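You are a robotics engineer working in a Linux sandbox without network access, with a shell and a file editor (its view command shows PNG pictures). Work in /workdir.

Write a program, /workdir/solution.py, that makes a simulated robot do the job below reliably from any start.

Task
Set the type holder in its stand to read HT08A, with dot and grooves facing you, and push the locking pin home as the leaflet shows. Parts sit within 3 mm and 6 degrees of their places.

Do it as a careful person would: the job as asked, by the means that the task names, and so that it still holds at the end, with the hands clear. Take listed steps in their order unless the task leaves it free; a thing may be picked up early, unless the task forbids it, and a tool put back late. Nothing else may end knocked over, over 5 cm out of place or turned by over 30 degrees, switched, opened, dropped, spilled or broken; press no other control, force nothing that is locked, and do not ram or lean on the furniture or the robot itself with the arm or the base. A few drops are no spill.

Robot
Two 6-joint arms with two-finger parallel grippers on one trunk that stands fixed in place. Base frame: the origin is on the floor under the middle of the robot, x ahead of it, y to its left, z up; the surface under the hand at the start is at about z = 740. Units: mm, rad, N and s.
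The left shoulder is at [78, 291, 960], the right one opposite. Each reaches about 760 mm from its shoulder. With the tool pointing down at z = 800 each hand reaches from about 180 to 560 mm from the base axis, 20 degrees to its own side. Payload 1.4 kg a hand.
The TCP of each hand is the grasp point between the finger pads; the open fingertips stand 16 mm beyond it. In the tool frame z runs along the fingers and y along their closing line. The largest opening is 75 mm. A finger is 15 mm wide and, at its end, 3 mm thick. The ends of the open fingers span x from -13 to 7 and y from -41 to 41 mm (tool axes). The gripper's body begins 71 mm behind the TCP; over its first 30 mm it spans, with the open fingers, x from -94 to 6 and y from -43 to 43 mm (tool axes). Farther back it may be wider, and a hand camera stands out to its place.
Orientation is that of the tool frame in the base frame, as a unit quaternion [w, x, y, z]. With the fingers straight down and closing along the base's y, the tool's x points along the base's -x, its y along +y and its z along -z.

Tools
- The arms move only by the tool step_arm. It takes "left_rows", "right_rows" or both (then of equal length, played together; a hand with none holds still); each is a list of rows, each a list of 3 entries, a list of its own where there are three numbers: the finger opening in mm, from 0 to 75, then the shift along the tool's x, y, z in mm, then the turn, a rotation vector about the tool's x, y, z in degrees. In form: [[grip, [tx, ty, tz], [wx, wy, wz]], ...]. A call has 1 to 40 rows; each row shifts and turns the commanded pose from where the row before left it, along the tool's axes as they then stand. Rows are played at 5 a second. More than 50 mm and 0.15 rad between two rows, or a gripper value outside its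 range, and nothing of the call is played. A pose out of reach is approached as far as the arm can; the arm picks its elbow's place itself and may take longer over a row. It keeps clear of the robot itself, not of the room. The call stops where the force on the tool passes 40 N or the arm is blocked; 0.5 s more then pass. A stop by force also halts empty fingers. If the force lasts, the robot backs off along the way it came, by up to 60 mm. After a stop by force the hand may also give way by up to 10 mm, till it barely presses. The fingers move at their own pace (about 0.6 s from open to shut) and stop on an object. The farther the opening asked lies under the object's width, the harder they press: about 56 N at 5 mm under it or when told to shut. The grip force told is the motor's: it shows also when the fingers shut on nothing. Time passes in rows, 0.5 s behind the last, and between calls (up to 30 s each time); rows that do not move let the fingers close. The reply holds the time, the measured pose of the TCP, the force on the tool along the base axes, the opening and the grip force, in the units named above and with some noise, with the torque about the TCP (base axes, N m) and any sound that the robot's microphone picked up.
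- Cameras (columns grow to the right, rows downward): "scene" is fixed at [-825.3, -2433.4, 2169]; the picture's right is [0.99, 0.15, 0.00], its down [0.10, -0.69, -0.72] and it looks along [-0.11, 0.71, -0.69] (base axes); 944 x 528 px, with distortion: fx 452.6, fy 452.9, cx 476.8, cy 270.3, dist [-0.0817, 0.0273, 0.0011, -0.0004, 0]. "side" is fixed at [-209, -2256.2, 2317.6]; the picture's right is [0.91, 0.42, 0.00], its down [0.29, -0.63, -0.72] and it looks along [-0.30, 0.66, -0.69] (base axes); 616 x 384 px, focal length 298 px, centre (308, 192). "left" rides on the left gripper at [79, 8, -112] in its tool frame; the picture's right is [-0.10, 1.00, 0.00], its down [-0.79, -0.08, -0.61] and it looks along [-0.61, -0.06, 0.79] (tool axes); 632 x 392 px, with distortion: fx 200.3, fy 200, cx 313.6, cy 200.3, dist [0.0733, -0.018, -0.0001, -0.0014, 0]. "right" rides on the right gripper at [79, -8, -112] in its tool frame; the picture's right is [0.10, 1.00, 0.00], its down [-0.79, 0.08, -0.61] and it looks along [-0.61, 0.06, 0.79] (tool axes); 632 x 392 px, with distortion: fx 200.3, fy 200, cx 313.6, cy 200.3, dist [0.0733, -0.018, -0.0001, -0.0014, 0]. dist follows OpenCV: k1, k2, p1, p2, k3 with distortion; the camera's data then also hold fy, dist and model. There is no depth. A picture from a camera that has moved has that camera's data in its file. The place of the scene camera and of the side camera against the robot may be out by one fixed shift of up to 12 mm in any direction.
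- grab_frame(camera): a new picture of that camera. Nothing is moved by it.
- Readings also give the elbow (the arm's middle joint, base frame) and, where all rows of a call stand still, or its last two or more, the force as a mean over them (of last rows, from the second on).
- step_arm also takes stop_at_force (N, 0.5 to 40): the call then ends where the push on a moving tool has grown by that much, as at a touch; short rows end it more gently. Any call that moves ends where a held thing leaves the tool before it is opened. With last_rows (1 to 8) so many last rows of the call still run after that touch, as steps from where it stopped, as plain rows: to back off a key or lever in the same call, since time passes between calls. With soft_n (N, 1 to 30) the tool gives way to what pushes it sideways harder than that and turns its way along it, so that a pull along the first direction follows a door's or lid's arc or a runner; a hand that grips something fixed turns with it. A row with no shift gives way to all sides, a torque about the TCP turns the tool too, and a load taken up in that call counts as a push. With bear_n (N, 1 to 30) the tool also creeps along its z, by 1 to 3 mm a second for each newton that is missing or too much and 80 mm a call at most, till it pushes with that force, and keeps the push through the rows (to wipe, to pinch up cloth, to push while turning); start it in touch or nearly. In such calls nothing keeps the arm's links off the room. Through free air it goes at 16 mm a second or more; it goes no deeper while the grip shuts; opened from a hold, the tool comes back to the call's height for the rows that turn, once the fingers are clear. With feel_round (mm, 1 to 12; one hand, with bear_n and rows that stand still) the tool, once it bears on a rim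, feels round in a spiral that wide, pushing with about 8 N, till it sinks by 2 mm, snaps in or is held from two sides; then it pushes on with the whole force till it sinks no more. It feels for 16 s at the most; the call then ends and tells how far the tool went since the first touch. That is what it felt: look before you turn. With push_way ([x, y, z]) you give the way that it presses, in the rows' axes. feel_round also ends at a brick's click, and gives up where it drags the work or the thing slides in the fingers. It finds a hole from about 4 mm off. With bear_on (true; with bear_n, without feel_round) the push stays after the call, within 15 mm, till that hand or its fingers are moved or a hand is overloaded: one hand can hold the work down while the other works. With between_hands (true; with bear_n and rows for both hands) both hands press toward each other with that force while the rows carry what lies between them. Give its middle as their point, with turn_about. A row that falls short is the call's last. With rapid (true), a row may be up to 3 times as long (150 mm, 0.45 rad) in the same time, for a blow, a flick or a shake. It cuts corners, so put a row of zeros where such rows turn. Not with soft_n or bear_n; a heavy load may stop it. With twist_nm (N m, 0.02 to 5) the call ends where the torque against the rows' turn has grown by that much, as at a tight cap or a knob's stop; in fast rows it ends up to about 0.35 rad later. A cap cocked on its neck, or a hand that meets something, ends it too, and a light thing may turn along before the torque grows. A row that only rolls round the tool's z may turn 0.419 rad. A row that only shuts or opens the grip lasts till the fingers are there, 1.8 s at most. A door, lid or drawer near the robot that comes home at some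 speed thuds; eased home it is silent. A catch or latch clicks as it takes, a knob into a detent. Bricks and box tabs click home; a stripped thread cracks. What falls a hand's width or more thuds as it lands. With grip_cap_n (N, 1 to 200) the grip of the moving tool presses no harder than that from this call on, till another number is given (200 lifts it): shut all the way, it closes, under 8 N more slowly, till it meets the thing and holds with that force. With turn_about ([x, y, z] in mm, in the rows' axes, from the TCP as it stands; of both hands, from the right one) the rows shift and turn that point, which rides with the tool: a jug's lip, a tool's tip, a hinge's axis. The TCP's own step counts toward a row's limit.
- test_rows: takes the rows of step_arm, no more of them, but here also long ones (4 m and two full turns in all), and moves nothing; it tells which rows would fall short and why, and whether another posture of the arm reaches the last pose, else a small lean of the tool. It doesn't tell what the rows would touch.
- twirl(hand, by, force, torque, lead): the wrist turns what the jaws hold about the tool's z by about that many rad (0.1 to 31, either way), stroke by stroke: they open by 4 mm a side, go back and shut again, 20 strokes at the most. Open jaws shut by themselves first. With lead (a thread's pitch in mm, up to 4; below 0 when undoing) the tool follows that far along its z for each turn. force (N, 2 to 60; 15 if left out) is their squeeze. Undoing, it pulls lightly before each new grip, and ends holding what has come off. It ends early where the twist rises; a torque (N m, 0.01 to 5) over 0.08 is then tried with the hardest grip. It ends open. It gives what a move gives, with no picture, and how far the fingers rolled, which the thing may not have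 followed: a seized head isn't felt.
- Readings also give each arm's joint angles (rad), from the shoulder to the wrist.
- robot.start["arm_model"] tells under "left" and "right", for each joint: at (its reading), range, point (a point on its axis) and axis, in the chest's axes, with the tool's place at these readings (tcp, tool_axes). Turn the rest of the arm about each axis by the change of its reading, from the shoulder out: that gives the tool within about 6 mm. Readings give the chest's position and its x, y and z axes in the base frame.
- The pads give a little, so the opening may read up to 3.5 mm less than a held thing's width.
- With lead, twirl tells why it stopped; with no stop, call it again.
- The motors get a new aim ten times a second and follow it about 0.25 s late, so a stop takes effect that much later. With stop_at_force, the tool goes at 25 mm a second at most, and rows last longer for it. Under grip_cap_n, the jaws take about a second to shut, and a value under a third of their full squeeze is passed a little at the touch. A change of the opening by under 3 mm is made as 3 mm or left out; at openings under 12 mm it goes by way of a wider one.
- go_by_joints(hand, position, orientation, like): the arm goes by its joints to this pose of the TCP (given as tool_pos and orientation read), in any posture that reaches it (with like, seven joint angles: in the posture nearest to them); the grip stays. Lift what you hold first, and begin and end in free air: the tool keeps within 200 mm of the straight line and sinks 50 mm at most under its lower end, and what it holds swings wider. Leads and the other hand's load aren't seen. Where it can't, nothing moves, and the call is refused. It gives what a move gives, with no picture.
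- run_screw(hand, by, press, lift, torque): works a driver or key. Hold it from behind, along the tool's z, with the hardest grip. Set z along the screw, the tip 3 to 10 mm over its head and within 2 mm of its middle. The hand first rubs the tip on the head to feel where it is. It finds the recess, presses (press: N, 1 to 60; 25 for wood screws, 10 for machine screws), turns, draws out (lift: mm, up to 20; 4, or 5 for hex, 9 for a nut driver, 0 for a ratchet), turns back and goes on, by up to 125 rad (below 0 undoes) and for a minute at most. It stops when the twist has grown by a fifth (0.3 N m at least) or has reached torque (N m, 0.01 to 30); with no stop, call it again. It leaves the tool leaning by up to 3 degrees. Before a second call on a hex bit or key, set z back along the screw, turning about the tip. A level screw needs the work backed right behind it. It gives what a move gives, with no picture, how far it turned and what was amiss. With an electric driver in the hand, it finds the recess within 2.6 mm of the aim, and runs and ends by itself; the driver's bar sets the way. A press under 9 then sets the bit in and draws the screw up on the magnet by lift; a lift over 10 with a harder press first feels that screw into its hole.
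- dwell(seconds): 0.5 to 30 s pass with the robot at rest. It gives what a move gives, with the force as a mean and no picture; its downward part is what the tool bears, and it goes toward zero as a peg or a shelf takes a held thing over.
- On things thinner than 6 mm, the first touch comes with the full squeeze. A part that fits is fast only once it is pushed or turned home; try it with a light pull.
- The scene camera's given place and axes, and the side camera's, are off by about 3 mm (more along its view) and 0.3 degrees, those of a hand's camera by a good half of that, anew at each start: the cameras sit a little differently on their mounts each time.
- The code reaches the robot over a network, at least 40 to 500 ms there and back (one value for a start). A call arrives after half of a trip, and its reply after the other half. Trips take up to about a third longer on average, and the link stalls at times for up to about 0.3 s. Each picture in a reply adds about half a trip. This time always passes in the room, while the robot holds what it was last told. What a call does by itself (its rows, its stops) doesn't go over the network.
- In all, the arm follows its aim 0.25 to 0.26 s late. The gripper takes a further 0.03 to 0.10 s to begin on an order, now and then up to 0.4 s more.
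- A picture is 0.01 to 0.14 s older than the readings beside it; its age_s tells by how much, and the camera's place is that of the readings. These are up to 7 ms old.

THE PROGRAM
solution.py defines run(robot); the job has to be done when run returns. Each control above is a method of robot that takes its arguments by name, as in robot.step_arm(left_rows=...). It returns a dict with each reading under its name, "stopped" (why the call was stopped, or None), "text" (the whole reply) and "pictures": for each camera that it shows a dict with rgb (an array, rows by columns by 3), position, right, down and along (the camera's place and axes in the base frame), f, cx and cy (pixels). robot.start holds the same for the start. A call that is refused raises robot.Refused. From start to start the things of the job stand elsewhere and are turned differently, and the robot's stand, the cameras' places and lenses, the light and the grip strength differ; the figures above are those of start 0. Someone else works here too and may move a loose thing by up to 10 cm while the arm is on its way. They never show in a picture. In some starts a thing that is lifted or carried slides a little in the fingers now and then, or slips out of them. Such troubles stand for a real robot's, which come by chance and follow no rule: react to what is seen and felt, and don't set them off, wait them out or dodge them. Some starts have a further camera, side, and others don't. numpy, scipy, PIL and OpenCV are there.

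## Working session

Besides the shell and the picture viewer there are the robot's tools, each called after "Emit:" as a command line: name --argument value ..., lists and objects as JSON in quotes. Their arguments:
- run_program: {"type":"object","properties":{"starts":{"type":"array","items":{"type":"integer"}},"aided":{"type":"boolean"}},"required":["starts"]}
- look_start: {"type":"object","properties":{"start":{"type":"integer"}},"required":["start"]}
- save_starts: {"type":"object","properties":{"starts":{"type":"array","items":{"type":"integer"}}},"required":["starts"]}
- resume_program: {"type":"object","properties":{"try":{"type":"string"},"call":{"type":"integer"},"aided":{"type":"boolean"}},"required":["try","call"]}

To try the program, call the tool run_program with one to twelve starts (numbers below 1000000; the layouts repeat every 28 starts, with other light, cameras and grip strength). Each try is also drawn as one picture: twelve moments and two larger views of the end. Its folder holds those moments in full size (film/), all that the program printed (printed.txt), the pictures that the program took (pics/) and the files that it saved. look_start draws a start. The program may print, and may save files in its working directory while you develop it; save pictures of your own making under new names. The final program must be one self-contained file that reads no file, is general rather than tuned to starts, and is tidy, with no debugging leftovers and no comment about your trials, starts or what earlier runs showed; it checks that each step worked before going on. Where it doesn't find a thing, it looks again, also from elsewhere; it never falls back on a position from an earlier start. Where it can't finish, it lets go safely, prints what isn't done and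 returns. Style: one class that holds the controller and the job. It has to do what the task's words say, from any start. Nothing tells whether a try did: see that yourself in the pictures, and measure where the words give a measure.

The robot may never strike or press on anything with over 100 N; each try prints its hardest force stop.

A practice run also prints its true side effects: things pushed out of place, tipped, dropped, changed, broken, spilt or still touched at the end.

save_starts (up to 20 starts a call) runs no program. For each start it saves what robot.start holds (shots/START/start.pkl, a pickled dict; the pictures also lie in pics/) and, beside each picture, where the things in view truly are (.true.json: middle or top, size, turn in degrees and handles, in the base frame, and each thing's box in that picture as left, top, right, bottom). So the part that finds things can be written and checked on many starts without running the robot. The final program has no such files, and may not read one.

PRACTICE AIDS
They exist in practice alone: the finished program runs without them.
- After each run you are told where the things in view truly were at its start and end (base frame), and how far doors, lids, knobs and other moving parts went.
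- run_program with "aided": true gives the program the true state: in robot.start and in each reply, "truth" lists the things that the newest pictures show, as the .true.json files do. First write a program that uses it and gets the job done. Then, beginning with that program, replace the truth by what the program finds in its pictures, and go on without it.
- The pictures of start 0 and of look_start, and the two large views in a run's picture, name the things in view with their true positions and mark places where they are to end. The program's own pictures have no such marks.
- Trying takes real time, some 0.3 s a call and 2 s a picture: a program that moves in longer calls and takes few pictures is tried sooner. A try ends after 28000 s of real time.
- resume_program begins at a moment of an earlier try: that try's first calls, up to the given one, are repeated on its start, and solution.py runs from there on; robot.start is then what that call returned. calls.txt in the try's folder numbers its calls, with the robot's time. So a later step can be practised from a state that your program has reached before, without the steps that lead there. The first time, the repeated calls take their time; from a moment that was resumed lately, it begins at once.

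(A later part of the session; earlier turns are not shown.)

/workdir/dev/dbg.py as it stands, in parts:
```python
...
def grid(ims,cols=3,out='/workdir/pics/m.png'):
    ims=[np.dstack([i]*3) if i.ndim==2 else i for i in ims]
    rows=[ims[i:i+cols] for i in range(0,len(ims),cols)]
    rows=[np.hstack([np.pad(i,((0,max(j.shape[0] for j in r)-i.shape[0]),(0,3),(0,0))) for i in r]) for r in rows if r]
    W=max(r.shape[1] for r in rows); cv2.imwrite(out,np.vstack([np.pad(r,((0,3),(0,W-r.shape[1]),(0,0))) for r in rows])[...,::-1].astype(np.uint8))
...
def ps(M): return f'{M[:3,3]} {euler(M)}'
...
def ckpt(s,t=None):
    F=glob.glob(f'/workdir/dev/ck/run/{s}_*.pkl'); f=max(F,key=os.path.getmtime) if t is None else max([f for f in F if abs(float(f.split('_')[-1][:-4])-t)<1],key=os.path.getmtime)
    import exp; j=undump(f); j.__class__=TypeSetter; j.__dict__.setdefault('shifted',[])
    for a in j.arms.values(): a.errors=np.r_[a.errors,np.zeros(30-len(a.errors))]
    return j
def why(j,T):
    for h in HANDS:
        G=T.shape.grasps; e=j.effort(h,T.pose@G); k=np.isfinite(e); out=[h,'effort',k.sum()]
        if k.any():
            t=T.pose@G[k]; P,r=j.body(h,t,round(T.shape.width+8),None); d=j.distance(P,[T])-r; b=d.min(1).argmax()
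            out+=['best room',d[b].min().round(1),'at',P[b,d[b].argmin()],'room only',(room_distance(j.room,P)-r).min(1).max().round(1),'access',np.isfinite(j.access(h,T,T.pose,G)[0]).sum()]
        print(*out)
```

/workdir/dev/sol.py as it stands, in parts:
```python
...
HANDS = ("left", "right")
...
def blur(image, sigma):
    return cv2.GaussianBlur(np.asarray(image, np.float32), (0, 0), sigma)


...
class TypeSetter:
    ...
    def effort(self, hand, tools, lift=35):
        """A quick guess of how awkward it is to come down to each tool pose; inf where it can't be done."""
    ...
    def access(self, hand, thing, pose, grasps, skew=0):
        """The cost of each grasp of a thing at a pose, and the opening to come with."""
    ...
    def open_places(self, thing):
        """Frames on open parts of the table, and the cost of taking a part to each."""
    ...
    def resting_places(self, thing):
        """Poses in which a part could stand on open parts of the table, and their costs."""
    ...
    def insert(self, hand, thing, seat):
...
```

```bash
cd /workdir && cat > /tmp/t7.py <<'E'
import sys; sys.path.insert(0,'/workdir/dev')
from dbg import *
for t in (511,553,692):
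    j=ckpt(7,t); print(t)
    for T in j.things: print('  ',T.name,T.sure,round(T.agreement,2),round(getattr(T,'evidence',0)),ps(T.pose), j.parts.get(T.name) is T)
why(j,j.parts['H'])
E
python3 /tmp/t7.py; ls runs/064_start7 | head -60 | tr '\n' ' '; cat src/e_room.py
```

```text
511
   None False 0.61 0 [571.09 145.85 739.12] [ -0.09   0.17 -90.37] False
   None False 0.75 0 [439.56 198.22 737.94] [  0.01   0.04 -91.36] False
   holder True 0.8 0 [570.87 145.82 815.33] [  0.48   0.03 -90.37] True
   None False 0.76 0 [601.93 296.48 738.78] [  0.04   0.19 -90.51] False
   pin True 0.62 0 [382.5  -24.7  745.79] [ -0.05  -1.83 -72.09] True
   T True 0.78 161 [367.61 313.34 761.09] [ 0.07 -0.01  5.59] True
   X True 0.82 140 [415.48 175.82 765.83] [  0.61  -0.03 -94.77] True
   A True 0.71 139 [509.72 290.93 760.97] [  -0.01    0.2  -109.12] True
   V True 0.82 109 [418.27 268.24 765.82] [  0.8    1.26 -92.83] True
   8 True 0.8 97 [521.9  250.53 760.76] [-0.44 -0.07 81.45] True
   M True 0.76 98 [463.27 221.07 766.09] [ -0.34   0.48 -90.94] True
   0 False 0.78 86 [346.69 121.66 760.72] [  0.06   0.05 160.3 ] True
   H False 0.68 16 [486.07 314.92 760.44] [ 179.99    0.27 -143.59] False
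   0 False 0.54 3 [569.63 171.26 822.4 ] [-90.22  -0.18   0.97] False
553
   None False 0.61 0 [571.09 145.85 739.12] [ -0.09   0.17 -90.37] False
   None False 0.75 0 [439.56 198.22 737.94] [  0.01   0.04 -91.36] False
   holder True 0.8 0 [570.87 145.82 815.33] [  0.48   0.03 -90.37] True
   None False 0.76 0 [601.93 296.48 738.78] [  0.04   0.19 -90.51] False
   pin True 0.62 0 [382.5  -24.7  745.79] [ -0.05  -1.83 -72.09] True
   T True 0.78 161 [367.61 313.34 761.09] [ 0.07 -0.01  5.59] True
   X True 0.82 140 [415.48 175.82 765.83] [  0.61  -0.03 -94.77] True
   A True 0.71 139 [509.72 290.93 760.97] [  -0.01    0.2  -109.12] True
   V True 0.82 109 [418.27 268.24 765.82] [  0.8    1.26 -92.83] True
   8 True 0.8 97 [521.9  250.53 760.76] [-0.44 -0.07 81.45] True
   M True 0.76 98 [463.27 221.07 766.09] [ -0.34   0.48 -90.94] True
   0 False 0.78 86 [346.69 121.66 760.72] [  0.06   0.05 160.3 ] True
   H True 0.68 40 [486.07 314.92 760.44] [ 179.99    0.27 -143.59] True
   0 False 0.54 3 [569.63 171.26 822.4 ] [-90.22  -0.18   0.97] False
692
   None False 0.61 0 [571.09 145.85 739.12] [ -0.09   0.17 -90.37] False
   None False 0.75 0 [439.56 198.22 737.94] [  0.01   0.04 -91.36] False
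   holder True 0.8 0 [570.87 145.82 815.33] [  0.48   0.03 -90.37] True
   None False 0.76 0 [601.93 296.48 738.78] [  0.04   0.19 -90.51] False
   pin True 0.62 0 [382.5  -24.7  745.79] [ -0.05  -1.83 -72.09] True
   T True 0.78 161 [367.61 313.34 761.09] [ 0.07 -0.01  5.59] True
   X True 0.82 140 [415.48 175.82 765.83] [  0.61  -0.03 -94.77] True
   A True 0.58 139 [420.  380.  761.5] [  0.   0. -45.] True
   V True 0.82 109 [418.27 268.24 765.82] [  0.8    1.26 -92.83] True
   8 True 0.78 97 [520.  380.  761.5] [ 0.  0. 90.] True
   M True 0.76 98 [463.27 221.07 766.09] [ -0.34   0.48 -90.94] True
   0 False 0.78 86 [346.69 121.66 760.72] [  0.06   0.05 160.3 ] True
   H True 0.68 40 [486.07 314.92 760.44] [ 179.99    0.27 -143.59] True
left effort 194 best room 22.5 at [493.92 303.31 762.61] room only 28.4 access 165
right effort 0
064_place.png 066_place.png 078_grip.png 090_place.png 092_place.png 107_grip.png 121_place.png 123_place.png 139_grip.png 145_grip.png 165_seat.png 167_place.png 169_place.png 181_grip.png 181_oneview.pkl 189_place.png 191_place.png 201_grip.png 201_oneview.pkl 209_place.png 211_place.png 218_grip.png 218_oneview.pkl 230_place.png 232_place.png 269_insp.pkl 269_insp.png 271_place.png 273_place.png 286_place.png 288_place.png 302_grip.png 315_place.png 317_place.png 329_grip.png 329_oneview.pkl 337_place.png 339_place.png 350_grip.png 350_oneview.pkl 358_place.png 360_place.png 368_grip.png 368_oneview.pkl 380_place.png 382_place.png 394_grip.png 394_oneview.pkl 406_place.png 408_place.png 410_place.png 420_grip.png 420_oneview.pkl 432_place.png 434_place.png 446_grip.png 446_oneview.pkl 455_place.png 457_place.png 469_grip.png 

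# ---------------------------------------------------------------- what stands on the table

TALLEST = 835.0
LEAFLET_SLOPE = 1.8
CELL = 4.0
CORNER = np.array([140.0, -360.0, TABLE + 2])
GRID = (145, 215, 21)
VOXELS = (CORNER + CELL * lattice(*map(np.arange, GRID))).astype(np.float32)


def voxel_pixels(view):
    """The voxels that a view sees from near enough, and the number of the pixel of each."""
    if not hasattr(view, "voxels"):
        pose = view.pose.astype(np.float32)
        near = np.flatnonzero(norm(VOXELS - pose[:3, 3]) < 520)
        u, v = np.round(project(Record(lens=view.lens, pose=pose), VOXELS[near])).astype(np.int32).T
        inside = (u >= 0) & (u < view.lens.size[0]) & (v >= 0) & (v < view.lens.size[1])
        near, pixels = near[inside].astype(np.int32), (v * view.lens.size[0] + u)[inside]
        shown = view.clear.ravel()[pixels] > 0
        view.voxels = near[shown], pixels[shown]
    return view.voxels


def vote(views, known=()):
    """For each kind of pixel, in how many views each voxel lies on it."""
    votes = np.zeros((8, len(VOXELS)), np.uint8)
    for view in views:
        voxels, pixels = voxel_pixels(view)
        kinds = np.where(silhouette(view, known, 2) & (view.kinds != BARE), KNOWN, view.kinds)
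        votes[kinds.ravel()[pixels], voxels] += 1
    return votes.reshape((8,) + GRID).astype(np.float32)


def at_voxels(volume, P, order=0):
    index = np.moveaxis((P - CORNER) / CELL, -1, 0)
    return ndimage.map_coordinates(volume, index, order=order, mode="nearest")


def hull(votes):
    """The share of the views that don't see through each voxel, and the table's extent."""
    seen = votes.sum(axis=0)
    through = votes[BARE] + votes[WOOD] * (VOXELS[:, 2].reshape(GRID) > TABLE + 18) + 0.3 * votes[KNOWN]
    solid = 1 - through / (seen - 0.7 * votes[KNOWN] + 1e-3)
    bare = erode((votes[BARE][..., 0] > 0.5 * seen[..., 0]) | (votes[WOOD][..., 4] > 0.5 * seen[..., 4]), 3)
    labels = ndimage.label(bare)[0]
    bare = np.pad(labels == np.bincount(labels[labels > 0], minlength=2).argmax(), 20)
    closed = ndimage.distance_transform_edt(ndimage.distance_transform_edt(~bare) < 14) > 12
    return solid, ndimage.binary_fill_holes(closed)[20:-20, 20:-20]


def inside_things(things, margin):
    inside = np.zeros(len(VOXELS), bool)
    for thing in things:
        near = np.flatnonzero(norm(VOXELS - thing.pose[:3, 3].astype(np.float32)) < thing.shape.radius + margin)
        inside[near] |= box_distance(apply(inv(thing.pose), VOXELS[near]), thing.shape.boxes) < margin
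    return inside.reshape(GRID)


def map_room(views, things, stand):
    """What is in the way besides the known things: low clutter, the leaflets and the wall."""
    solid, extent = hull(vote(views, things))
    filled = (solid > 0.83) | inside_things(things, 0)
    layers = np.argmax(np.pad(np.cumsum(np.where(filled, 1, -1.5), axis=2), ((0, 0), (0, 0), (1, 0))), axis=2)
    x, y, _ = np.moveaxis(VOXELS.reshape(GRID + (3,))[..., 0, :], 2, 0)
    free = extent & (layers < 3)
    wall = np.median(np.max(y * free, axis=1)[free.any(axis=1)])
    front = np.median(x[free.argmax(axis=0), 0][free.any(axis=0)])
    before_table = (np.cumsum(free, axis=0) == 0) & (x < front + 25)
    layers[before_table | (y > wall - 12) | inside_things(things, 6).any(axis=2)] = 0
    unseen_top, behind_stand = layers == GRID[2], x > stand.pose[0, 3] + 90
    leaflets = 3 + LEAFLET_SLOPE * np.cumsum(unseen_top & behind_stand, axis=0)
    least = np.where(behind_stand & (y > stand.pose[1, 3] - 240), 0, GRID[2] + 3)
    layers = np.where(unseen_top, np.maximum(leaflets, least), layers)
    return clear_room(Record(layers=layers, wall=wall, table=erode(extent & ~before_table, 3) > 0), ())


def clear_room(room, things):
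    """Takes out of the map what has turned out to be these things."""
    room.layers = ndimage.grey_opening(room.layers * ~inside_things(things, 8).any(axis=2), 2)
    distance = CELL * (ndimage.distance_transform_edt(np.arange(52) >= room.layers[..., None]) - 0.5)
    room.distance = distance.astype(np.float32)
    return room


def room_distance(room, P):
    """The table, being flat and at a known height, counts as 3 mm lower."""
    return np.minimum(at_voxels(room.distance, P, 1), np.minimum(P[..., 2] - TABLE + 3, room.wall - P[..., 1]))


# ---------------------------------------------------------------- searching for the parts

def edge_score(edges, poses, views, level):
    """How well the edges lie on those of the pictures at each pose."""
    poses, edges = poses.astype(np.float32), edges.astype(np.float32)
    total, count = np.zeros(len(poses)), np.zeros(len(poses))
    for view in views:
        near = np.flatnonzero(lookup(view.clear, project(view, poses[:, :3, 3]))
                              * (norm(poses[:, :3, 3] - view.pose[:3, 3]) < 450))
        if len(near):
            seen = inv(view.pose).astype(np.float32) @ poses[near]
            uv = to_pixels(view.lens, apply(seen, edges[:, 0]))
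            along = doubled(to_pixels(view.lens, apply(seen, edges[:, 0] + edges[:, 1])) - uv)
            shown = facing(edges, -np.einsum("nji,nj->ni", seen[:, :3, :3], seen[:, :3, 3])) * lookup(view.clear, uv)
            total[near] += np.sum(np.sum(sample(view.fields[level], uv) * along, axis=2) * shown, axis=1)
            count[near] += shown.sum(axis=1)
    return total / (count + 0.4 * len(edges))


def distinct(poses, scores, count, reach, gap):
    """The best poses that differ by gap at the points in reach."""
    order = np.argsort(-scores)[:200 * count]
    marks, kept = apply(poses[order], reach).reshape(len(order), -1), []
    open_ = np.ones(len(order), bool)
    while open_.any() and len(kept) < count:
        kept.append(open_.argmax())
        open_ &= norm(marks - marks[kept[-1]]) > gap
    return poses[order[kept]]


def climb(edges, poses, views, rounds, turning=(1, 1, 1), tries=40):
    """Shakes each pose towards a better score, by (mm, degrees, blur level) a round."""
    random = np.random.default_rng(0)
    for move, degrees, level in rounds:
        x = random.normal(size=(len(poses), tries, 6)) * np.r_[[move] * 3, np.radians(degrees) * np.array(turning)]
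        x[:, 0] = 0
        shaken = np.repeat(poses[:, None], tries, axis=1)
        shaken[..., :3, 3] += x[..., :3]
        shaken[..., :3, :3] = (Rotation.from_rotvec(x[..., 3:].reshape(-1, 3)).as_matrix()
                               .reshape(x.shape[:2] + (3, 3)) @ shaken[..., :3, :3])
        scores = edge_score(edges, shaken.reshape(-1, 4, 4), views, level).reshape(-1, tries)
        poses = shaken[np.arange(len(poses)), scores.argmax(axis=1)]
    return poses, scores.max(axis=1)


def pointing(step, lowest=0, highest=90):
    """Frames whose x axes cover a band of the sphere, with their y axes level."""
    return np.concatenate([rz(np.linspace(0, 360, max(1, round(360 * np.cos(np.radians(up)) / step)), endpoint=False))
                           @ ry(-up) for up in np.arange(lowest, highest + 1, step)])


def views_of(views, point, reach=450):
    return [view for view in views
            if norm(view.pose[:3, 3] - point) < reach and lookup(view.clear, project(view, point[None]))[0]]


def sunk(thing, others):
    """How deep a thing's pose puts it into the table or into other things."""
    P = apply(thing.pose, thing.shape.skin)
    return max([TABLE - P[:, 2].min()] + [-box_distance(apply(inv(o.pose), P), o.shape.boxes).min() for o in others])


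def come_to_rest(thing, views, others):
    """Lays a part that is nearly flat on the table or on another thing exactly there; gives whether it is."""
    up = max(np.vstack([thing.pose[:3, :3].T, -thing.pose[:3, :3].T]), key=lambda axis: axis[2])
    pose = twisted(thing.pose, np.r_[0, 0, 0, np.cross(up, EZ)])
    lowest, steps = apply(pose, thing.shape.skin)[:, 2].min(), np.arange(7, -7, -0.25)
    plumb = np.r_[apply(pose, thing.shape.centre)[:2], lowest] + np.outer(steps, EZ)
    solid = plumb[:, 2] < TABLE
    for other in others:
        solid |= box_distance(apply(inv(other.pose), plumb), other.shape.boxes) < 0
    if up[2] < 0.96 or solid.argmax() == 0:
        return False
    flat = refit(sighting(detailed(thing), shift(z=steps[solid.argmax()]) @ pose), views_of(views, pose[:3, 3]), RESTING,
                 others=others, reaches=(3, 2, 1.5, 1.5))
    if flat.agreement < thing.agreement - 0.1:
        return False
    thing.pose = flat.pose
    return True


def best_fit(shape, poses, views, prior=LOOSE, others=()):
    fits = [refit(sighting(shape, pose), views_of(views, pose[:3, 3]), prior, others=others,
                  reaches=(3, 2, 2, 1.5, 1.5)) for pose in poses]
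    for thing in fits:
        thing.agreement -= 0.04 * max(sunk(thing, others) - 3.5, 0)
    return max(fits, key=lambda thing: (thing.agreement - 0.33) * np.sqrt(thing.samples), default=None)


def find_fixture(shape, views, solid, extent, turn, others=()):
    """Finds a thing that stands on the table, turned by up to so many degrees from facing the robot."""
    low, high = max(shape.boxes, key=lambda box: box[1, 2] * np.prod(box[1] - box[0]))
    inner = (low + high) / 2 + (high - low) * lattice((-0.35, 0, 0.35), (-0.3, 0.3), (-0.2, 0.25))
    places = shift(*VOXELS.reshape(GRID + (3,))[extent, 0, :2].T, TABLE) @ rz(-90)
    places = places[np.sum(at_voxels(solid * ~inside_things(others, 0), apply(places, inner)) < 0.6, axis=1) < 2]
    if not len(places):
        return None
    poses = (places[:, None] @ rz(np.arange(-turn, turn + 1, 5))).reshape(-1, 4, 4)
    poses = distinct(poses, edge_score(shape.edges[::6], poses, views, 1), 8, np.zeros((1, 3)), 10)
    poses, scores = climb(shape.edges[::2], poses, views, [(1.5, 2, 1), (1, 1, 0), (0.5, 0.5, 0)], (0, 0, 1))
    return best_fit(shape, poses[np.argsort(-scores)[:3]], views, spread(3, (0.2, 0.2, 5)), others)


def line_field(views, where):
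    """For each voxel a matrix T, such that d T d tells how well the views show an edge along d."""
    field, count = np.zeros((len(VOXELS), 3, 3), np.float32), np.full(len(VOXELS), 1, np.float32)
    for view in views:
        voxels = voxel_pixels(view)[0]
        voxels = voxels[where.ravel()[voxels]]
        uv = project(view, VOXELS[voxels])
        J = np.stack([project(view, VOXELS[voxels] + d) - uv for d in np.eye(3)], axis=2)
        J /= norm(J.reshape(-1, 6))[:, None, None] / np.sqrt(2) + 1e-6
        c, s = sample(view.fields[1], uv).T
        field[voxels] += np.swapaxes(J, 1, 2) @ np.moveaxis([[c, s], [s, -c]], 2, 0) @ J
        count[voxels] += 1
    return field.reshape(-1, 9) / count[:, None]


def voxel_steps(P):
    return np.round(P / CELL).astype(int) @ [GRID[1] * GRID[2], GRID[2], 1]


def red_dot(pose, views, others):
    """Evidence that the holder's dot is where this pose has it; below 0 if it is seen not to be."""
    dot, evidence = apply(pose, lattice((-2, 2), [-13.5], (-13, -9))), 0.0
    for view in views:
        toward = view.pose[:3, 3] - dot[0]
        weight = np.clip(-2 * unit(toward) @ pose[:3, 1] - 0.3, 0, 1) * in_sight(view, dot, others).all()
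        warm = sample(view.hue[..., 0], project(view, np.vstack([dot, dot + 14 * pose[:3, 0], dot - 14 * pose[:3, 0]])))
        evidence += weight * (norm(toward) < 450) * np.clip(4 * (warm[:4].mean() - np.median(warm[4:])) - 0.8, -0.5, 1)
    return evidence


def turn_to_dot(holder, views, others):
    poses = [holder.pose, holder.pose @ rz(180)]
    evidence = [red_dot(pose, views, others) for pose in poses]
    holder.pose, holder.sure = poses[np.argmax(evidence)], abs(evidence[0] - evidence[1]) > 0.45
    return holder


def find_holder(views, solid, extent, others):
    solid = np.clip((solid - 0.5) / 0.3, 0, 1) * ~inside_things(others, 1) * extent[..., None]
    core = ndimage.uniform_filter(solid, 5)
    field = line_field(views, ndimage.maximum_filter(core, 9) > 0.5)
    core = core.ravel()
    centres = np.flatnonzero((core > 0.55) & (VOXELS[:, 2] > TABLE + 11) & (VOXELS[:, 2] < TABLE + 68))
    rolls, rails = rx(np.arange(0, 90, 15)), lattice(np.linspace(-40, 40, 7), (-13.5, 13.5), (-13.5, 13.5))
    poses, merits = [np.zeros((0, 4, 4))], []
    for axis in pointing(7):
        d = axis[:3, 0]
        full = centres[(np.abs(VOXELS[centres, 2] - TABLE - 45) < 41 - 40 * d[2]) | (d[2] > 0.9)]
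        full = full[core.take(full[:, None] + voxel_steps(np.outer((-34, -17, 17, 34), d)), mode="clip").min(axis=1) > 0.5]
        lines = field @ np.outer(d, d).ravel().astype(np.float32)
        merit = lines.take(full[:, None, None] + voxel_steps(apply(axis @ rolls, rails)), mode="clip").mean(axis=2)
        order = np.argsort(-merit.max(axis=1))
        best = order[np.unique(np.round(VOXELS[full[order], :2] / 24) @ [100, 1], return_index=True)[1]]
        poses.append(shift(*VOXELS[full[best]].T) @ axis @ rolls[merit[best].argmax(axis=1)])
        merits += list(merit[best].max(axis=1))
    if not merits:
        return []
    poses, merits = np.concatenate(poses), np.array(merits)
    cells = np.round(poses[:, :2, 3] / 60) @ [100, 1]
    poses = np.concatenate([distinct(poses[cells == cell], merits[cells == cell], 4, np.outer((-40, 40), EX), 16)
                            for cell in np.unique(cells) if merits[cells == cell].max() > 0.45 * merits.max()])
    prism = box_edges(-HEAD_HALF, HEAD_HALF, gap=13)
    poses, scores = climb(prism, poses, views, [(2, 4, 1), (1.5, 3, 1), (1, 2, 1), (1, 2, 0), (0.6, 1, 0)])
    poses = distinct(poses, scores, 20, np.outer((-40, 40), EX), 6)
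    poses = (poses[:, None] @ rx(np.arange(0, 360, 90)) @ shift(z=13.5)).reshape(-1, 4, 4)
    poses = poses[apply(poses, HOLDER.skin)[..., 2].min(axis=1) > TABLE - 9]
    poses = poses[np.argsort(-edge_score(HOLDER.edges, poses, views, 0))[:8]]
    poses, scores = climb(HOLDER.edges[::2], poses, views, [(1.5, 1.5, 0), (0.7, 0.7, 0)])
    holder = best_fit(HOLDER, poses[np.argsort(-scores)[:5]], views, others=others)
    holder.name = "holder"
    return [turn_to_dot(holder, views, others)]


def find_pin(views, votes, extent, others):
    brass = ndimage.gaussian_filter(votes[BRASS] / (votes.sum(axis=0) + 1), 0.7) * extent[..., None]
    brass[inside_things(others, 2)] = 0
    found = []
    for _ in range(3):
        if brass.max() < 0.12:
            break
        head = VOXELS[brass.argmax()]
        brass[(norm(VOXELS - head) < 25).reshape(GRID)] = 0
        poses = shift(*head) @ pointing(3, -30, 30) @ shift(-PIN_HEAD / 2)
        rod = edge((-84, 0, 0), (-1, 0, 0), EZ, -EZ, gap=5)
        poses = poses[apply(poses, rod[:1, 0])[:, 0, 2] > TABLE - 4]
        poses = distinct(poses, edge_score(rod, poses, views, 1), 3, rod[:1, 0], 12)
        poses, _ = climb(rod, poses, views, [(1.5, 1.5, 1), (1, 1, 1)])
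        found.append(best_fit(PIN, poses, views, others=others))
        found[-1].name, found[-1].sure = "pin", True
    return sorted(found, key=lambda thing: thing.agreement)[-1:]
```

```bash
cd /workdir && cat > /tmp/t7.py <<'E'
import sys; sys.path.insert(0,'/workdir/dev')
from dbg import *
for t in (577,692):
  j=ckpt(7,t); T=j.parts['H']; print(len(j.failures))
  pl,pr=j.open_places(T); print([(tuple(p[:2,3].astype(int)),round(c,1)) for p,c in zip(pl,pr)])
  rests,prices=j.resting_places(T); print(len(rests))
  G=T.shape.grasps
  start=np.array([j.access(h,T,T.pose,G)[0] for h in HANDS]); print(np.isfinite(start).sum(1))
  eff=np.array([[j.effort(h,r@G) for h in HANDS] for r in rests])
  c=np.min(start+eff,axis=(1,2)); print(np.isfinite(c).sum())
  for k in np.argsort(c)[:8]: print(ps(rests[k]),c[k].round(1), np.min(start+[j.access(h,T,rests[k],G)[0] for h in HANDS]))
E
python3 /tmp/t7.py
```

```text
2
[((np.int64(460), np.int64(380)), np.float64(2.1)), ((np.int64(580), np.int64(-20)), np.float64(2.4)), ((np.int64(520), np.int64(360)), np.float64(3.0)), ((np.int64(380), np.int64(380)), np.float64(3.3)), ((np.int64(580), np.int64(380)), np.float64(3.6)), ((np.int64(520), np.int64(-60)), np.float64(3.7)), ((np.int64(520), np.int64(40)), np.float64(3.8)), ((np.int64(380), np.int64(-100)), np.float64(4.0)), ((np.int64(360), np.int64(260)), np.float64(13.4)), ((np.int64(340), np.int64(200)), np.float64(13.5))]
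320
[151   0]
0
[460.  380.  761.5] [0. 0. 0.] inf inf
[460.  380.  761.5] [ 0.  0. 45.] inf inf
[460.  380.  761.5] [ 0.  0. 90.] inf inf
[460.  380.  761.5] [  0.   0. 135.] inf inf
[460.  380.  761.5] [  0.   0. 180.] inf inf
[460.  380.  761.5] [   0.    0. -135.] inf inf
[460.  380.  761.5] [  0.   0. -90.] inf inf
[460.  380.  761.5] [  0.   0. -45.] inf inf
2
[((np.int64(580), np.int64(-20)), np.float64(2.4)), ((np.int64(520), np.int64(320)), np.float64(3.3)), ((np.int64(460), np.int64(340)), np.float64(3.4)), ((np.int64(580), np.int64(380)), np.float64(3.6)), ((np.int64(520), np.int64(-60)), np.float64(3.7)), ((np.int64(360), np.int64(380)), np.float64(3.8)), ((np.int64(520), np.int64(40)), np.float64(3.8)), ((np.int64(380), np.int64(-100)), np.float64(4.0)), ((np.int64(360), np.int64(260)), np.float64(13.4)), ((np.int64(340), np.int64(200)), np.float64(13.5))]
320
[165   0]
0
[580.  -20.  761.5] [0. 0. 0.] inf inf
[580.  -20.  761.5] [ 0.  0. 45.] inf inf
[580.  -20.  761.5] [ 0.  0. 90.] inf inf
[580.  -20.  761.5] [  0.   0. 135.] inf inf
[580.  -20.  761.5] [  0.   0. 180.] inf inf
[580.  -20.  761.5] [   0.    0. -135.] inf inf
[580.  -20.  761.5] [  0.   0. -90.] inf inf
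[580.  -20.  761.5] [  0.   0. -45.] inf inf
```

```bash
cd /workdir && ./L 5 | awk '/CK pin/{f=1} f' | cut -c1-170; ls runs/064_start5 | tail -32 | tr '\n' ' '; cat dev/show.py
```

```text
[391 t905] == CK pin
[391 t905] plan pin right c19.9 o30 [9. 0. 4.] x[-1.  0.  0.] z[-0.  0. -1.] rest [451.53 -51.53 747.66] [  0.   -2.9 135. ]
[394 t916]   place m170 [-1.2 1.4 0.4 -0.0 0.0 0.2] a0.63 n130 [0.8 1.2 -0.2 0.0 -0.0 0.1]
[396 t919]   place m110 [-0.6 0.6 1.2 0.0 -0.0 0.1] a0.57 n130 [0.5 0.3 -0.4 0.0 -0.0 -0.2]
[410 t948]   grip w12.5 a0.44 anch 0.00/100 0.00/83 slip [-0.7 0.4 4.1 -0.9 -41.8 2.2] corr [-0.4 0.4 -1.6 -0.1 -0.1 0.0]
[411 t952] == CK pin
[411 t952] plan NONE pin [451.16 -48.8  891.52] [  1.41 -44.78 133.04]
[411 t952] !! lay_down
[417 t972] == CK pin
[430 t1006]   find pin [436.81 -48.58 746.81] [ -0.08   0.93 -22.18] unread 0
[430 t1006] == CK pin
[430 t1006] plan pin right c19.6 o30 [6. 0. 4.] x[-1.  0.  0.] z[-0.  0. -1.] rest [451.53 -51.53 747.66] [  0.   -2.9 135. ]
[432 t1015]   place m108 [0.6 -0.2 0.6 -0.0 -0.0 -0.0] a0.66 n130 [1.3 -0.5 -0.1 -0.0 -0.1 -0.0]
[434 t1018]   place m48 [0.3 -0.1 1.0 0.1 0.0 0.1] a0.51 n130 [-0.4 -0.1 -0.2 -0.0 -0.0 -0.2]
[443 t1040]   ONE VIEW
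[443 t1040]   grip w12.5 a0.73 anch 0.00/90 slip [-5.0 0.2 5.0 -1.2 -47.5 2.2] corr [0.0 0.6 -1.2 -0.0 -0.1 0.0]
[444 t1045] == CK pin
[444 t1045] plan NONE pin [446.44 -45.98 897.94] [  2.91 -50.73 131.45]
[444 t1045] !! lay_down
[449 t1060] == CK pin
[461 t1087]   find pin [480.88 -71.58 745.69] [ -1.86  -2.56 162.24] unread 0
[461 t1087] == CK pin
[461 t1087] plan pin right c8.5 o30 [12. -0.  4.] x[ 0.9 -0.  -0.5] z[-0.5  0.  -0.9] low [0.0 0.0 0.0]
[463 t1097]   place m92 [0.4 0.1 -0.5 0.1 -0.2 0.1] a0.67 n128 [2.1 -0.5 -0.1 0.0 0.1 -0.4]
[465 t1100]   place m23 [0.6 0.3 0.9 0.0 -0.1 0.2] a0.69 n127 [0.4 -0.0 -0.1 0.0 0.1 0.5]
[472 t1114] PLAY [477.11 -62.73 856.03] [178.84  31.36 163.17] stopped in row 10 (right hand): the held thing left the tool; the commanded pose is now the measured one []
[472 t1114] !! the right arm stopped short: stopped in row 10 (right hand): the held thing left the tool; the commanded pose is now the measured one
[475 t1120] == CK pin
[487 t1149]   find pin [474.37 -66.11 745.66] [ -0.01  -2.43 159.86] unread 0
[487 t1149] == CK pin
[487 t1149] plan pin right c10.4 o30 [12. -0.  4.] x[ 0.9 -0.  -0.5] z[-0.5  0.  -0.9] low [0.0 0.0 0.0]
[489 t1159]   place m86 [0.6 0.4 -0.0 0.1 -0.0 0.1] a0.69 n128 [2.1 -0.3 -0.1 0.0 0.1 -0.2]
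[491 t1162]   place m22 [0.6 -0.1 1.0 0.0 -0.1 0.2] a0.69 n126 [0.3 -0.3 -0.1 0.0 0.1 -0.0]
[505 t1191]   grip w12.5 a0.31 anch 0.67/74 0.64/62 slip [-2.2 -0.7 1.0 0.2 1.2 0.4] corr [-0.5 1.8 -2.4 0.2 -0.0 0.2]
[508 t1194]   grip w12.5 a0.27 anch 0.56/72 0.64/63 slip [0.1 -0.0 0.0 -0.3 -0.1 -0.4] corr [0.2 1.4 -2.1 0.2 -0.2 -0.1]
[511 t1205]   bore True calls 2 [-0.6 0.9 -18.9]
[519 t1220]   drive calls 8 [-1.7 -0.2 -97.1]
[526 t1234]   seat a0.68 [0.48, 0.54] [0.3 0.3 -0.5 0.1 -0.0 0.7] 
[527 t1240] end 864
338_seat.png 340_place.png 342_place.png 349_grip.png 349_oneview.pkl 356_place.png 358_place.png 373_grip.png 376_grip.png 391_seat.png 394_place.png 396_place.png 410_grip.png 432_place.png 434_place.png 443_grip.png 443_oneview.pkl 463_place.png 465_place.png 489_place.png 491_place.png 505_grip.png 508_grip.png 526_seat.png calls.txt film film.png log.txt pics printed.txt prints.txt solution.py import sys,glob,os
from dbg import *
d=sorted(glob.glob('/workdir/runs/*_start'+sys.argv[1]))[-1]
F=sorted(glob.glob(d+'/[0-9]*.png'))
if len(sys.argv)>2: F=[f for f in F if any(os.path.basename(f).startswith(f'{int(k):03d}') for k in sys.argv[2:])]
print(d,[os.path.basename(f) for f in F])
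grid([cv2.imread(f)[...,::-1] for f in F],2)
```

```bash
cd /workdir && python3 dev/show.py 5 410 443 505 508
```

```text
/workdir/runs/064_start5 ['410_grip.png', '443_grip.png', '505_grip.png', '508_grip.png']
```

View /workdir/pics/m.png

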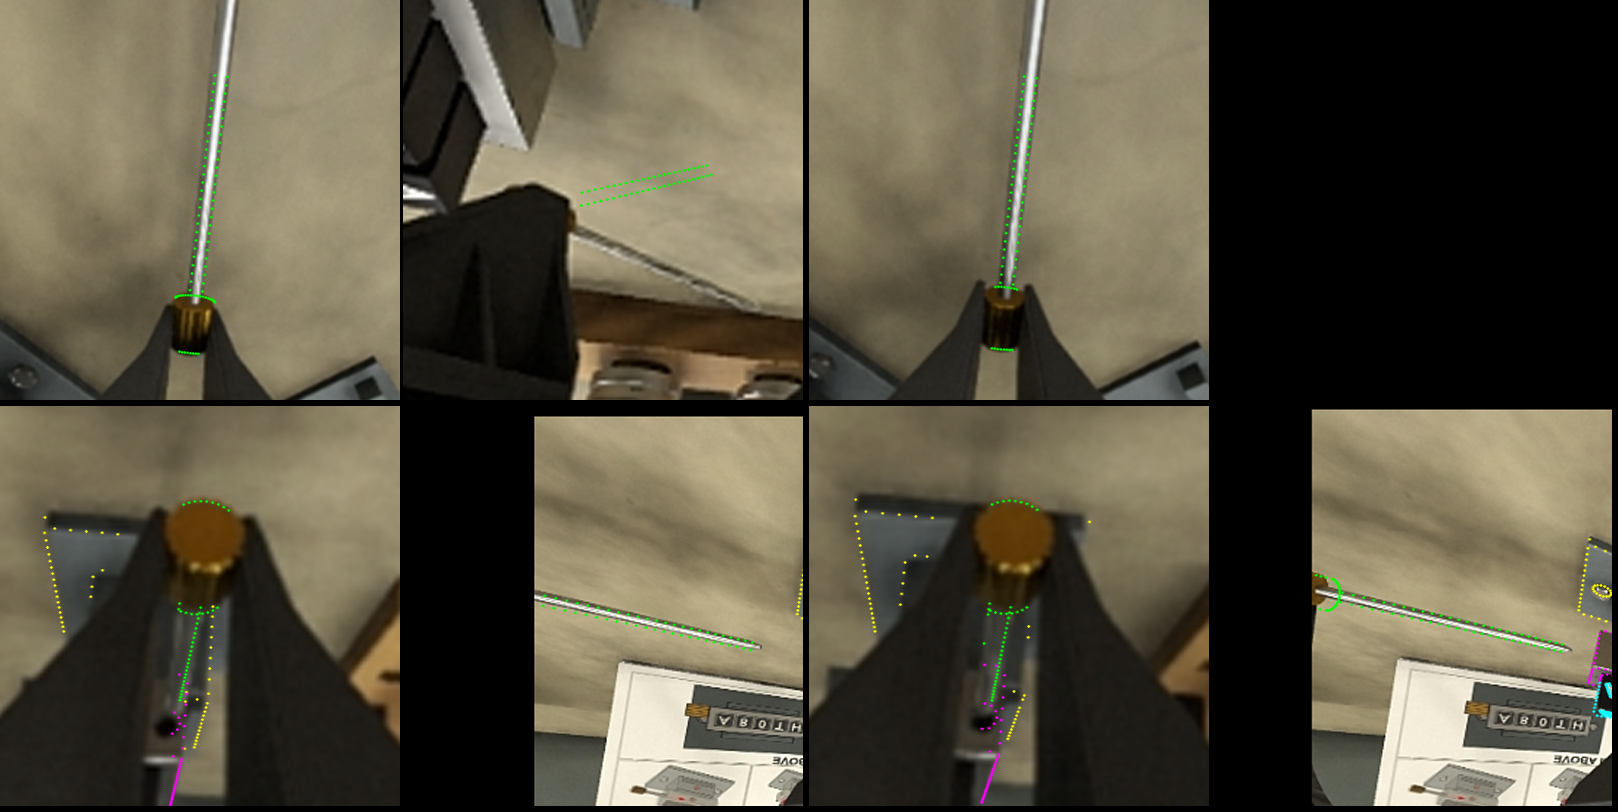

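```bash
cd /workdir && cat src/d_shape.py; cat dev/gr.py
```

```text
# ---------------------------------------------------------------- the parts' shapes
# Seen from the front, x runs to the right, y to the back and z up. An edge sample holds its
# point, its direction, the normals of its two faces and, if known, the way to its darker side.

TYPE_HALF = np.array([7.0, 7.0, 21.5])
HEAD_HALF = np.array([47.0, 13.5, 13.5])
SHANK_RADIUS, HOLDER_HEIGHT = 9.0, 67.0
SLOT_PITCH, SLOT_HALF, SLOT_DEPTH = 17.1, 7.3, 20.0
PIN_HOLE = np.array([47.0, -8.0, -10.7])
PIN_SHAFT, PIN_HEAD, PIN_HEAD_RADIUS = 90.0, 18.0, 7.0
PLATE, SEAT, RAILS = 7.6, 48.5, 53.0


def edge(a, b, first, second, dark=(0, 0, 0), gap=2.5):
    a, b = np.array(a, float), np.array(b, float)
    length = norm(b - a)
    count = max(1, round((length - 2) / gap))
    along = 1 + (np.arange(count) + 0.5) * (length - 2) / count
    return np.array([[a + unit(b - a) * t, unit(b - a), first, second, dark] for t in along])


def box_edges(low, high, skip=(), dark=False, gap=2.5):
    """The edges of a box but those of the faces (axis, 0 for low or 1 for high) in skip."""
    corners, edges = np.array([low, high], float), []
    for k in range(3):
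        i, j = (k + 1) % 3, (k + 2) % 3
        for a, b in ((0, 0), (0, 1), (1, 0), (1, 1)):
            if (i, a) not in skip and (j, b) not in skip:
                ends = corners.copy()
                ends[:, i], ends[:, j] = corners[a, i], corners[b, j]
                first, second = np.eye(3)[i] * (2 * a - 1), np.eye(3)[j] * (2 * b - 1)
                edges.append(edge(*ends, first, second, -dark * unit(first + second), gap))
    return np.vstack(edges)


def ring(centre, normal, radius, rim=False, dark=False):
    u = unit(np.cross(normal, [0.3, 0.5, 0.8]))
    angles = np.linspace(0, 2 * np.pi, int((3 + 3 * rim) * radius), endpoint=False)
    spokes = np.outer(np.cos(angles), u) + np.outer(np.sin(angles), np.cross(normal, u))
    return np.array([[centre + radius * d, np.cross(normal, d), normal, d if rim else normal,
                      -dark * unit(d + rim * normal)] for d in spokes])


def make_shape(edges, boxes, rods=(), hiding=None):
    """boxes enclose the thing; the first `hiding` of them also hide what is behind them.

    A rod has two ends, a radius, and 1 if it is darker than its surroundings or -1 if lighter."""
    lines = [edge(a, b, EZ, -EZ, gap=5) for a, b, radius, _ in rods if radius < 3]
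    return Record(edges=np.vstack(edges), sketch=np.vstack([np.vstack(edges)[::3], *lines]), rods=rods,
                  boxes=np.array(boxes, float), hiding=np.array(boxes[:hiding], float),
                  radius=norm(np.abs(boxes).max(axis=(0, 1))),
                  skin=np.vstack([box_skin(*box, 7.0) for box in boxes]))


def sighting(shape, pose, name=None):
    """A thing at a pose. It is sure once its name and the way it faces are known."""
    return Record(shape=shape, pose=pose, name=name, sure=False, inspected=False, lifted=False,
                  tally=0, evidence=0, agreement=0)


def block_shape(length, depth, height):
    box = (-length / 2, -depth / 2, 0), (length / 2, depth / 2, height)
    return make_shape([box_edges(*box, [(2, 0)], gap=4)], [box])


def holder_shape():
    head = (-HEAD_HALF - [0, 0, 13.5], HEAD_HALF - [0, 0, 13.5])
    edges = [box_edges(*head, gap=3.5), ring([0, -13.5, -11], -EY, 5), ring(PIN_HOLE, EX, 4)]
    for slot in range(-2, 3):
        for out in (EX, EY, -EX, -EY):
            middle, half = slot * SLOT_PITCH * EX + SLOT_HALF * out, SLOT_HALF * np.cross(EZ, out)
            edges.append(edge(middle - half, middle + half, EZ, EZ, -out, 3.5))
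    return make_shape(edges, [head, ((-9, -9, -HOLDER_HEIGHT), (9, 9, -27))],
                      [((0, 0, -62), (0, 0, -29), SHANK_RADIUS, 0)], hiding=1)


def stand_shape():
    plate, body = ((-61.5, -36.5, 0), (61.5, 36.5, PLATE)), ((-34, -21.5, PLATE), (34, 21.5, SEAT))
    rails = [((-34, y, SEAT), (34, y + 7.5, RAILS)) for y in (-21.5, 14)]
    edges = [box_edges(*plate, [(2, 0)], gap=5), box_edges(*body, [(2, 1)], gap=4),
             ring(SEAT * EZ, EZ, 9.55, dark=True), ring([0, -21.5, 35.3], -EY, 5)]
    edges += [box_edges(*rail, [(2, 0)], gap=5) for rail in rails]
    for side in (-1, 1):
        edges += [edge([34 * side, -14, SEAT], [34 * side, 14, SEAT], side * EX, EZ, gap=4),
                  ring([50 * side, 0, PLATE + 1], EZ, 5.5)]
    bolts = [((x - 6, -6, PLATE), (x + 6, 6, PLATE + 5)) for x in (-50, 50)]
    return make_shape(edges, [plate, body, *rails, *bolts], hiding=4)


def pin_shape():
    head = ((0, -7, -7), (PIN_HEAD, 7, 7))
    return make_shape([ring(0 * EX, -EX, 7, rim=True, dark=True), ring(PIN_HEAD * EX, EX, 7, rim=True, dark=True)],
                      [((0, -5, -5), (PIN_HEAD, 5, 5)), head, ((-PIN_SHAFT, -2.5, -2.5), (0, 2.5, 2.5))],
                      [((-84, 0, 0), (-1, 0, 0), 2.2, -1), ((0, 0, 0), (PIN_HEAD, 0, 0), 7.0, 1)], hiding=1)


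TYPE = make_shape([box_edges(-TYPE_HALF, TYPE_HALF, dark=True)], [(-TYPE_HALF, TYPE_HALF)])
HOLDER, STAND, PIN = holder_shape(), stand_shape(), pin_shape()
TYPE_BLOCK, HOLDER_BLOCK = block_shape(176, 84, 16), block_shape(68, 68, 38)


def behind(P, eye, boxes):
    """Which points a box hides from the eye."""
    way = eye - P
    way = np.where(np.abs(way) < 1e-6, 1e-6, way)
    a, b = (boxes[:, None, 0] + 0.3 - P) / way, (boxes[:, None, 1] - 0.3 - P) / way
    enter, leave = np.minimum(a, b).max(axis=2), np.maximum(a, b).min(axis=2)
    return np.any((leave > np.maximum(enter, 0)) & (enter < 1), axis=0)


def in_sight(view, P, others):
    seen = lookup(view.clear, project(view, P)) > 0
    for other in others:
        back = inv(other.pose)
        seen &= ~behind(apply(back, P), apply(back, view.pose[:3, 3]), other.shape.hiding)
    return seen


def facing(edges, eye):
    """Which edge samples show to the eye(s); those of a dark thing only on its outline."""
    toward = unit(eye[..., None, :] - edges[:, 0])
    first, second = np.sum(toward * edges[:, 2], axis=-1), np.sum(toward * edges[:, 3], axis=-1)
    outline_only = edges[:, 4].any(axis=1) & np.any(edges[:, 2] != edges[:, 3], axis=1)
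    return np.where(outline_only, first * second < 0, np.maximum(first, second) > 0.12)


def outline(shape, pose, view, others=()):
    """Points, directions and darker sides of the edges that a view shows, in the base frame."""
    eye = apply(inv(pose), view.pose[:3, 3])
    edges = [shape.edges[facing(shape.edges, eye)]]
    for a, b, radius, dark in shape.rods:
        axis = edge(a, b, EZ, EZ, gap=3.0 if dark < 1 else 1.3)
        across = eye - a - axis[0, 1] * ((eye - a) @ axis[0, 1])
        near = min(radius / norm(across), 1)
        for side in (-1, 1):
            out = near * unit(across) + side * np.sqrt(1 - near ** 2) * np.cross(axis[0, 1], unit(across))
            edges.append(axis + np.outer((radius, 0, 0, 0, -dark), out))
    edges = np.vstack(edges)
    edges = edges[~behind(edges[:, 0], eye, shape.hiding)]
    P = apply(pose, edges[:, 0])
    seen = in_sight(view, P, others)
    return P[seen], edges[seen, 1] @ pose[:3, :3].T, edges[seen, 4] @ pose[:3, :3].T


def silhouette(view, things, grow=0):
    mask = np.zeros_like(view.clear)
    for thing in things:
        for box in thing.shape.boxes:
            fill_hull(mask, project(view, apply(thing.pose, box_skin(*box, 30.0))))
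    return dilate(mask, 2 * grow + 1)


# ---------------------------------------------------------------- fitting shapes to pictures

DARK_SIDE = np.array([(0.6, 0.6, 0.6), (0.6, 0.6, -1.2)])  # a dark thing has less light or, if it shines, less yellow


def add_edges(view):
    """The picture's grain, and its edge directions as doubled angles, sharp and blurred."""
    view.smooth = blur(view.rgb, 0.6)
    view.grain = 3 + 3 * np.median(norm(view.smooth[:170:2, 2::2] - view.smooth[:170:2, 1:-1:2]))
    dv, du = np.gradient(view.smooth, axis=(0, 1))
    uu, vv, uv = (np.sum(a * b, axis=2) for a, b in ((du, du), (dv, dv), (du, dv)))
    power = uu + vv
    field = np.dstack([vv - uu, -2 * uv]) / (np.maximum(power, 2 * blur(power, 1.5)) + view.grain ** 2)[..., None]
    field = (field * view.clear[..., None]).astype(np.float32)
    view.fields = [field, blur(field, 1.5)]


def fit_for(shape, views):
    """The views to fit a shape in. For the pin they show blue over red: brass dark, steel light and no shadows."""
    if shape is not PIN:
        return views
    for view in views:
        if not hasattr(view, "tinted"):
            smooth = blur(view.rgb, 0.7) + 5
            view.tinted = Record(lens=view.lens, clear=view.clear,
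                                 rgb=np.dstack([150 * np.minimum(smooth[..., 2] / smooth[..., 0], 1.3)] * 3))
            add_edges(view.tinted)
        view.tinted.pose = view.pose
    return [view.tinted for view in views]


def doubled(along):
    along = unit(along)
    return np.stack([along[..., 0] ** 2 - along[..., 1] ** 2, 2 * along[..., 0] * along[..., 1]], axis=-1)


def outlines(things, view, others=()):
    parts = [outline(detailed(t), t.pose, view, [o for o in (*things, *others) if o is not t]) for t in things]
    return [np.vstack(column) for column in zip(*parts)]


def best_offset(things, views, offsets, others=()):
    """The offset that lays the things' edges best on those of the pictures."""
    total = np.zeros(len(offsets))
    for view in views:
        P, directions, _ = outlines(things, view, others)
        if len(P):
            along = doubled(project(view, P + 0.5 * directions) - project(view, P))
            total += np.sum(sample(view.fields[0], project(view, P + offsets[:, None])) * along, axis=(1, 2))
    return offsets[np.argmax(total * (1 - 0.15 * (norm(offsets) / norm(offsets).max()) ** 2))]


def across_view(view, point, reach, step=0.7):
    """Offsets of a point at right angles to the line of sight."""
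    sight = unit(point - view.pose[:3, 3])
    u = unit(np.cross(sight, view.pose[:3, 0]))
    steps = np.arange(-round(reach / step), round(reach / step) + 1) * step
    return lattice(steps, steps) @ np.array([u, np.cross(sight, u)])


def find_edges(view, P, directions, darker, reach):
    """For each sample: the picture's normal, the way along it to the edge, the edge's weight."""
    uv = project(view, P)
    along = unit(project(view, P + 0.5 * directions) - uv)
    normal = along[:, ::-1] * [-1, 1]
    steps = np.arange(-reach - 1, reach + 1.01, 0.5)
    across = uv[:, None] + normal[:, None] * steps[:, None]
    profile = sum(sample(view.smooth, across + k * along[:, None], cv2.INTER_CUBIC) for k in (-0.7, 0.7)) / 2
    slope = profile[:, 2:] - profile[:, :-2]
    sense = np.sign(np.sum((project(view, P + darker) - uv) * normal, axis=1))[:, None]
    darkening = np.max(-sense[..., None] * slope @ DARK_SIDE.T, axis=2, initial=0)
    strength = np.where(darker.any(axis=1)[:, None], darkening, norm(slope))
    inner, steps = strength[:, 1:-1], steps[2:-2]
    peaks = (inner >= strength[:, :-2]) & (inner > strength[:, 2:])
    merit = peaks * inner / (inner + 2 * view.grain) * np.exp(-(steps / reach) ** 2)
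    best, rows = merit.argmax(axis=1), np.arange(len(P))
    peak = strength[rows, best + 1]
    offset = steps[best] + np.clip(0.5 * peak_offset(strength[rows, best], peak, strength[rows, best + 2]), -0.3, 0.3)
    return normal, offset, (merit.max(axis=1) > 0) * peak ** 2 / (peak ** 2 + view.grain ** 2)


def spread(move, degrees, axes=np.eye(4)):
    """The information matrix of a pose known within so many mm and degrees along some axes."""
    R = np.kron(np.eye(2), axes[:3, :3])
    return R @ np.diag(1 / np.r_[np.ones(3) * move, np.ones(3) * np.radians(degrees)] ** 2) @ R.T


LOOSE, RESTING = spread(10, 12), spread((10, 10, 0.5), (0.3, 0.3, 12))


def fit(things, views, prior=LOOSE, start=(0, 0, 0), reaches=(4, 3, 2, 2, 1.5, 1.5), others=(), wobble=0.5):
    """The twist that lays things, moved as one, on the pictures' edges; the share and number of edge samples.

    wobble is the expected shift (pixels) of each picture as a whole."""
    x, agreement = np.r_[start, 0.0, 0.0, 0.0], 0.0
    for reach in reaches:
        H, g = prior, -prior @ x
        moved = twisted(things[0].pose, x)
        placed = [sighting(detailed(t), moved @ inv(things[0].pose) @ t.pose) for t in things]
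        agreeing, total = 0.0, 10.0
        for view in views:
            P, directions, darker = outlines(placed, view, others)
            if len(P) < 6:
                continue
            normal, offset, weight = find_edges(view, P, directions, darker, reach)
            agreeing, total = agreeing + np.sum(weight * np.exp(-offset ** 2)), total + len(P)
            uv = project(view, P)
            slope = np.stack([np.sum((project(view, P + 0.5 * d) - uv) * normal, axis=1) * 2 for d in np.eye(3)], 1)
            J = np.c_[slope, np.cross(P - moved[:3, 3], slope), normal]
            weight = weight / (1 + (offset / (0.3 * reach)) ** 2) / 0.6 ** 2
            A, b = J.T @ (weight[:, None] * J), J.T @ (weight * offset)
            own = A[:6, 6:] @ np.linalg.inv(A[6:, 6:] + np.eye(2) / wobble ** 2)
            H, g = H + A[:6, :6] - own @ A[6:, :6], g + b[:6] - own @ b[6:]
        x, agreement = x + np.linalg.solve(H, g), agreeing / total
    return x, agreement, total


def refit(thing, views, prior=LOOSE, offsets=None, others=(), **options):
    views = fit_for(thing.shape, views)
    start = (0, 0, 0) if offsets is None else best_offset([thing], views, offsets, others)
    x, thing.agreement, thing.samples = fit([thing], views, prior, start, others=others, **options)
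    thing.pose = twisted(thing.pose, x)
    return thing


def anchor(view, things, others=()):
    """Corrects a view's place by things whose places are known; gives whether they showed well enough."""
    start = best_offset(things, [view], across_view(view, things[0].pose[:3, 3], 8), others)
    x, view.agreement, samples = fit(things, [view], spread(2, 0.4), start, (2, 2, 1.5, 1.5), others, wobble=0.01)
    if view.agreement < 0.25 or samples < 70:
        return False
    view.pose = things[0].pose @ inv(twisted(things[0].pose, x)) @ view.pose
    return True
from dbg import *
import exp
def loadgrip(f):
    R=undump(f)
    for v in R.views: add_colours(v); add_edges(v); mark_table(v,R.hue[v.hand])
    return R
S=np.array([[apply(turn,[x,-7,z]),EZ,-turn[:3,1],-turn[:3,1],0*EZ] for k,turn in enumerate(rz([0,90,180,270])) for x in(-3.5,0,3.5) for z in np.linspace(-18.5,18.5,10) if k or z<0])
BLANK=make_shape([S],TYPE.boxes)
def stain(T,V,others):
    out=[]
    for v in V:
        g=sample(v.grey,project(v,outline(BLANK,T.pose,v,others)[0])[None])[0] if len(outline(BLANK,T.pose,v,others)[0])>3 else np.zeros(1)
        out.append(np.mean(np.clip((g-np.percentile(g,30)-0.3)/0.3,0,1)))
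    return np.array(out)
def search(R,count=10,level=1):
    T=R.things[0]; V=R.views; shape=detailed(T); others=[o for o in R.others+R.things[1:]]
    grip=inv(R.tools[V[0].hand])@R.before; tool=T.pose@inv(T.grip)
    x,z,pitch=lattice(np.arange(-12,13,2),np.arange(-14,27,2),np.arange(-33,34,3)).T
    slid=shift(x,0,z+PAD)@ry(pitch)@shift(z=-PAD)@grip
    slid=slid[box_distance(apply(inv(slid),[PAD*EZ])[:,0],shape.boxes)<7]
    P=tool@slid
    t=time.time(); sc=edge_score(shape.sketch,P,fit_for(T.shape,V),level)
    C=[tool@grip]+list(distinct(P,sc,count,shape.boxes[0],5))
    F=[refit(sighting(shape,p),V,spread((3,0.7,3),(0.7,4,0.7),tool),others=others,wobble=.3) for p in C]
    for x in F: x.first=x.agreement; refit(x,V,spread((3,0.7,3),(0.7,4,0.7),tool),others=others,wobble=.3,reaches=(2,1.5,1.5))
    for x in F: x.stain=stain(x,V,others) if T.shape is TYPE else np.zeros(1); x.merit=x.agreement-0.5*x.stain.sum()
    return F,time.time()-t
if __name__=='__main__':
  ims=[]
  for f in sorted(glob.glob(f'/workdir/runs/{sys.argv[1]}_*/*_grip.pkl')):
    R=loadgrip(f); T=R.things[0]
    F,t=search(R); k=int(np.argmax([x.merit for x in F])); foot=np.array([[0,0,-21.5]]) if T.shape is TYPE else T.shape.boxes[1]
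    far=[norm(apply(x.pose,foot)-apply(F[k].pose,foot)).max() for x in F]
    rival=max([x.merit for x,d in zip(F,far) if d>2.],default=0); old=norm(apply(T.pose,foot)-apply(F[k].pose,foot)).max()
    if old>1.5 or F[k].merit-rival<0.04 or F[k].merit<0.4:
        print(len(ims),f.split('/')[-2][4:],f.split('/')[-1][:4],T.name,len(R.views),f'old {T.agreement:.2f} first {F[0].merit:.2f} best {F[k].merit:.2f} {F[k].stain} rival {rival:.2f} rank {int(np.argmax(np.array(far)<1.))} far0 {far[0]:.1f} vs old {old:.1f} t{t:.1f}')
        ims.append(np.hstack([draw(v,[F[k]],size=180,pad=8,others=R.others,gain=1.5) for v in (R.views*2)[:2]]))
  grid(ims,4)
```

```bash
cd /workdir && ls runs/064_start5/pics | grep -E "^(40[0-9]|410|44[0-3]|50[0-8])" | grep png; cat > /tmp/tint.py <<'E'
import sys; sys.path.insert(0,'/workdir/dev')
from dbg import *
ims=[]
for f in sys.argv[1:]:
    rgb=cv2.imread(f)[...,::-1]; sm=blur(rgb,0.7)+5; t=150*np.minimum(sm[...,2]/sm[...,0],1.3)
    ims+= [rgb,np.clip((t-60)*2,0,255)]
grid(ims,2)
E
```

```text
403_left.png
405_left.png
440_left.png
443_right.png
503_right.png
505_right.png
507_right.png
```

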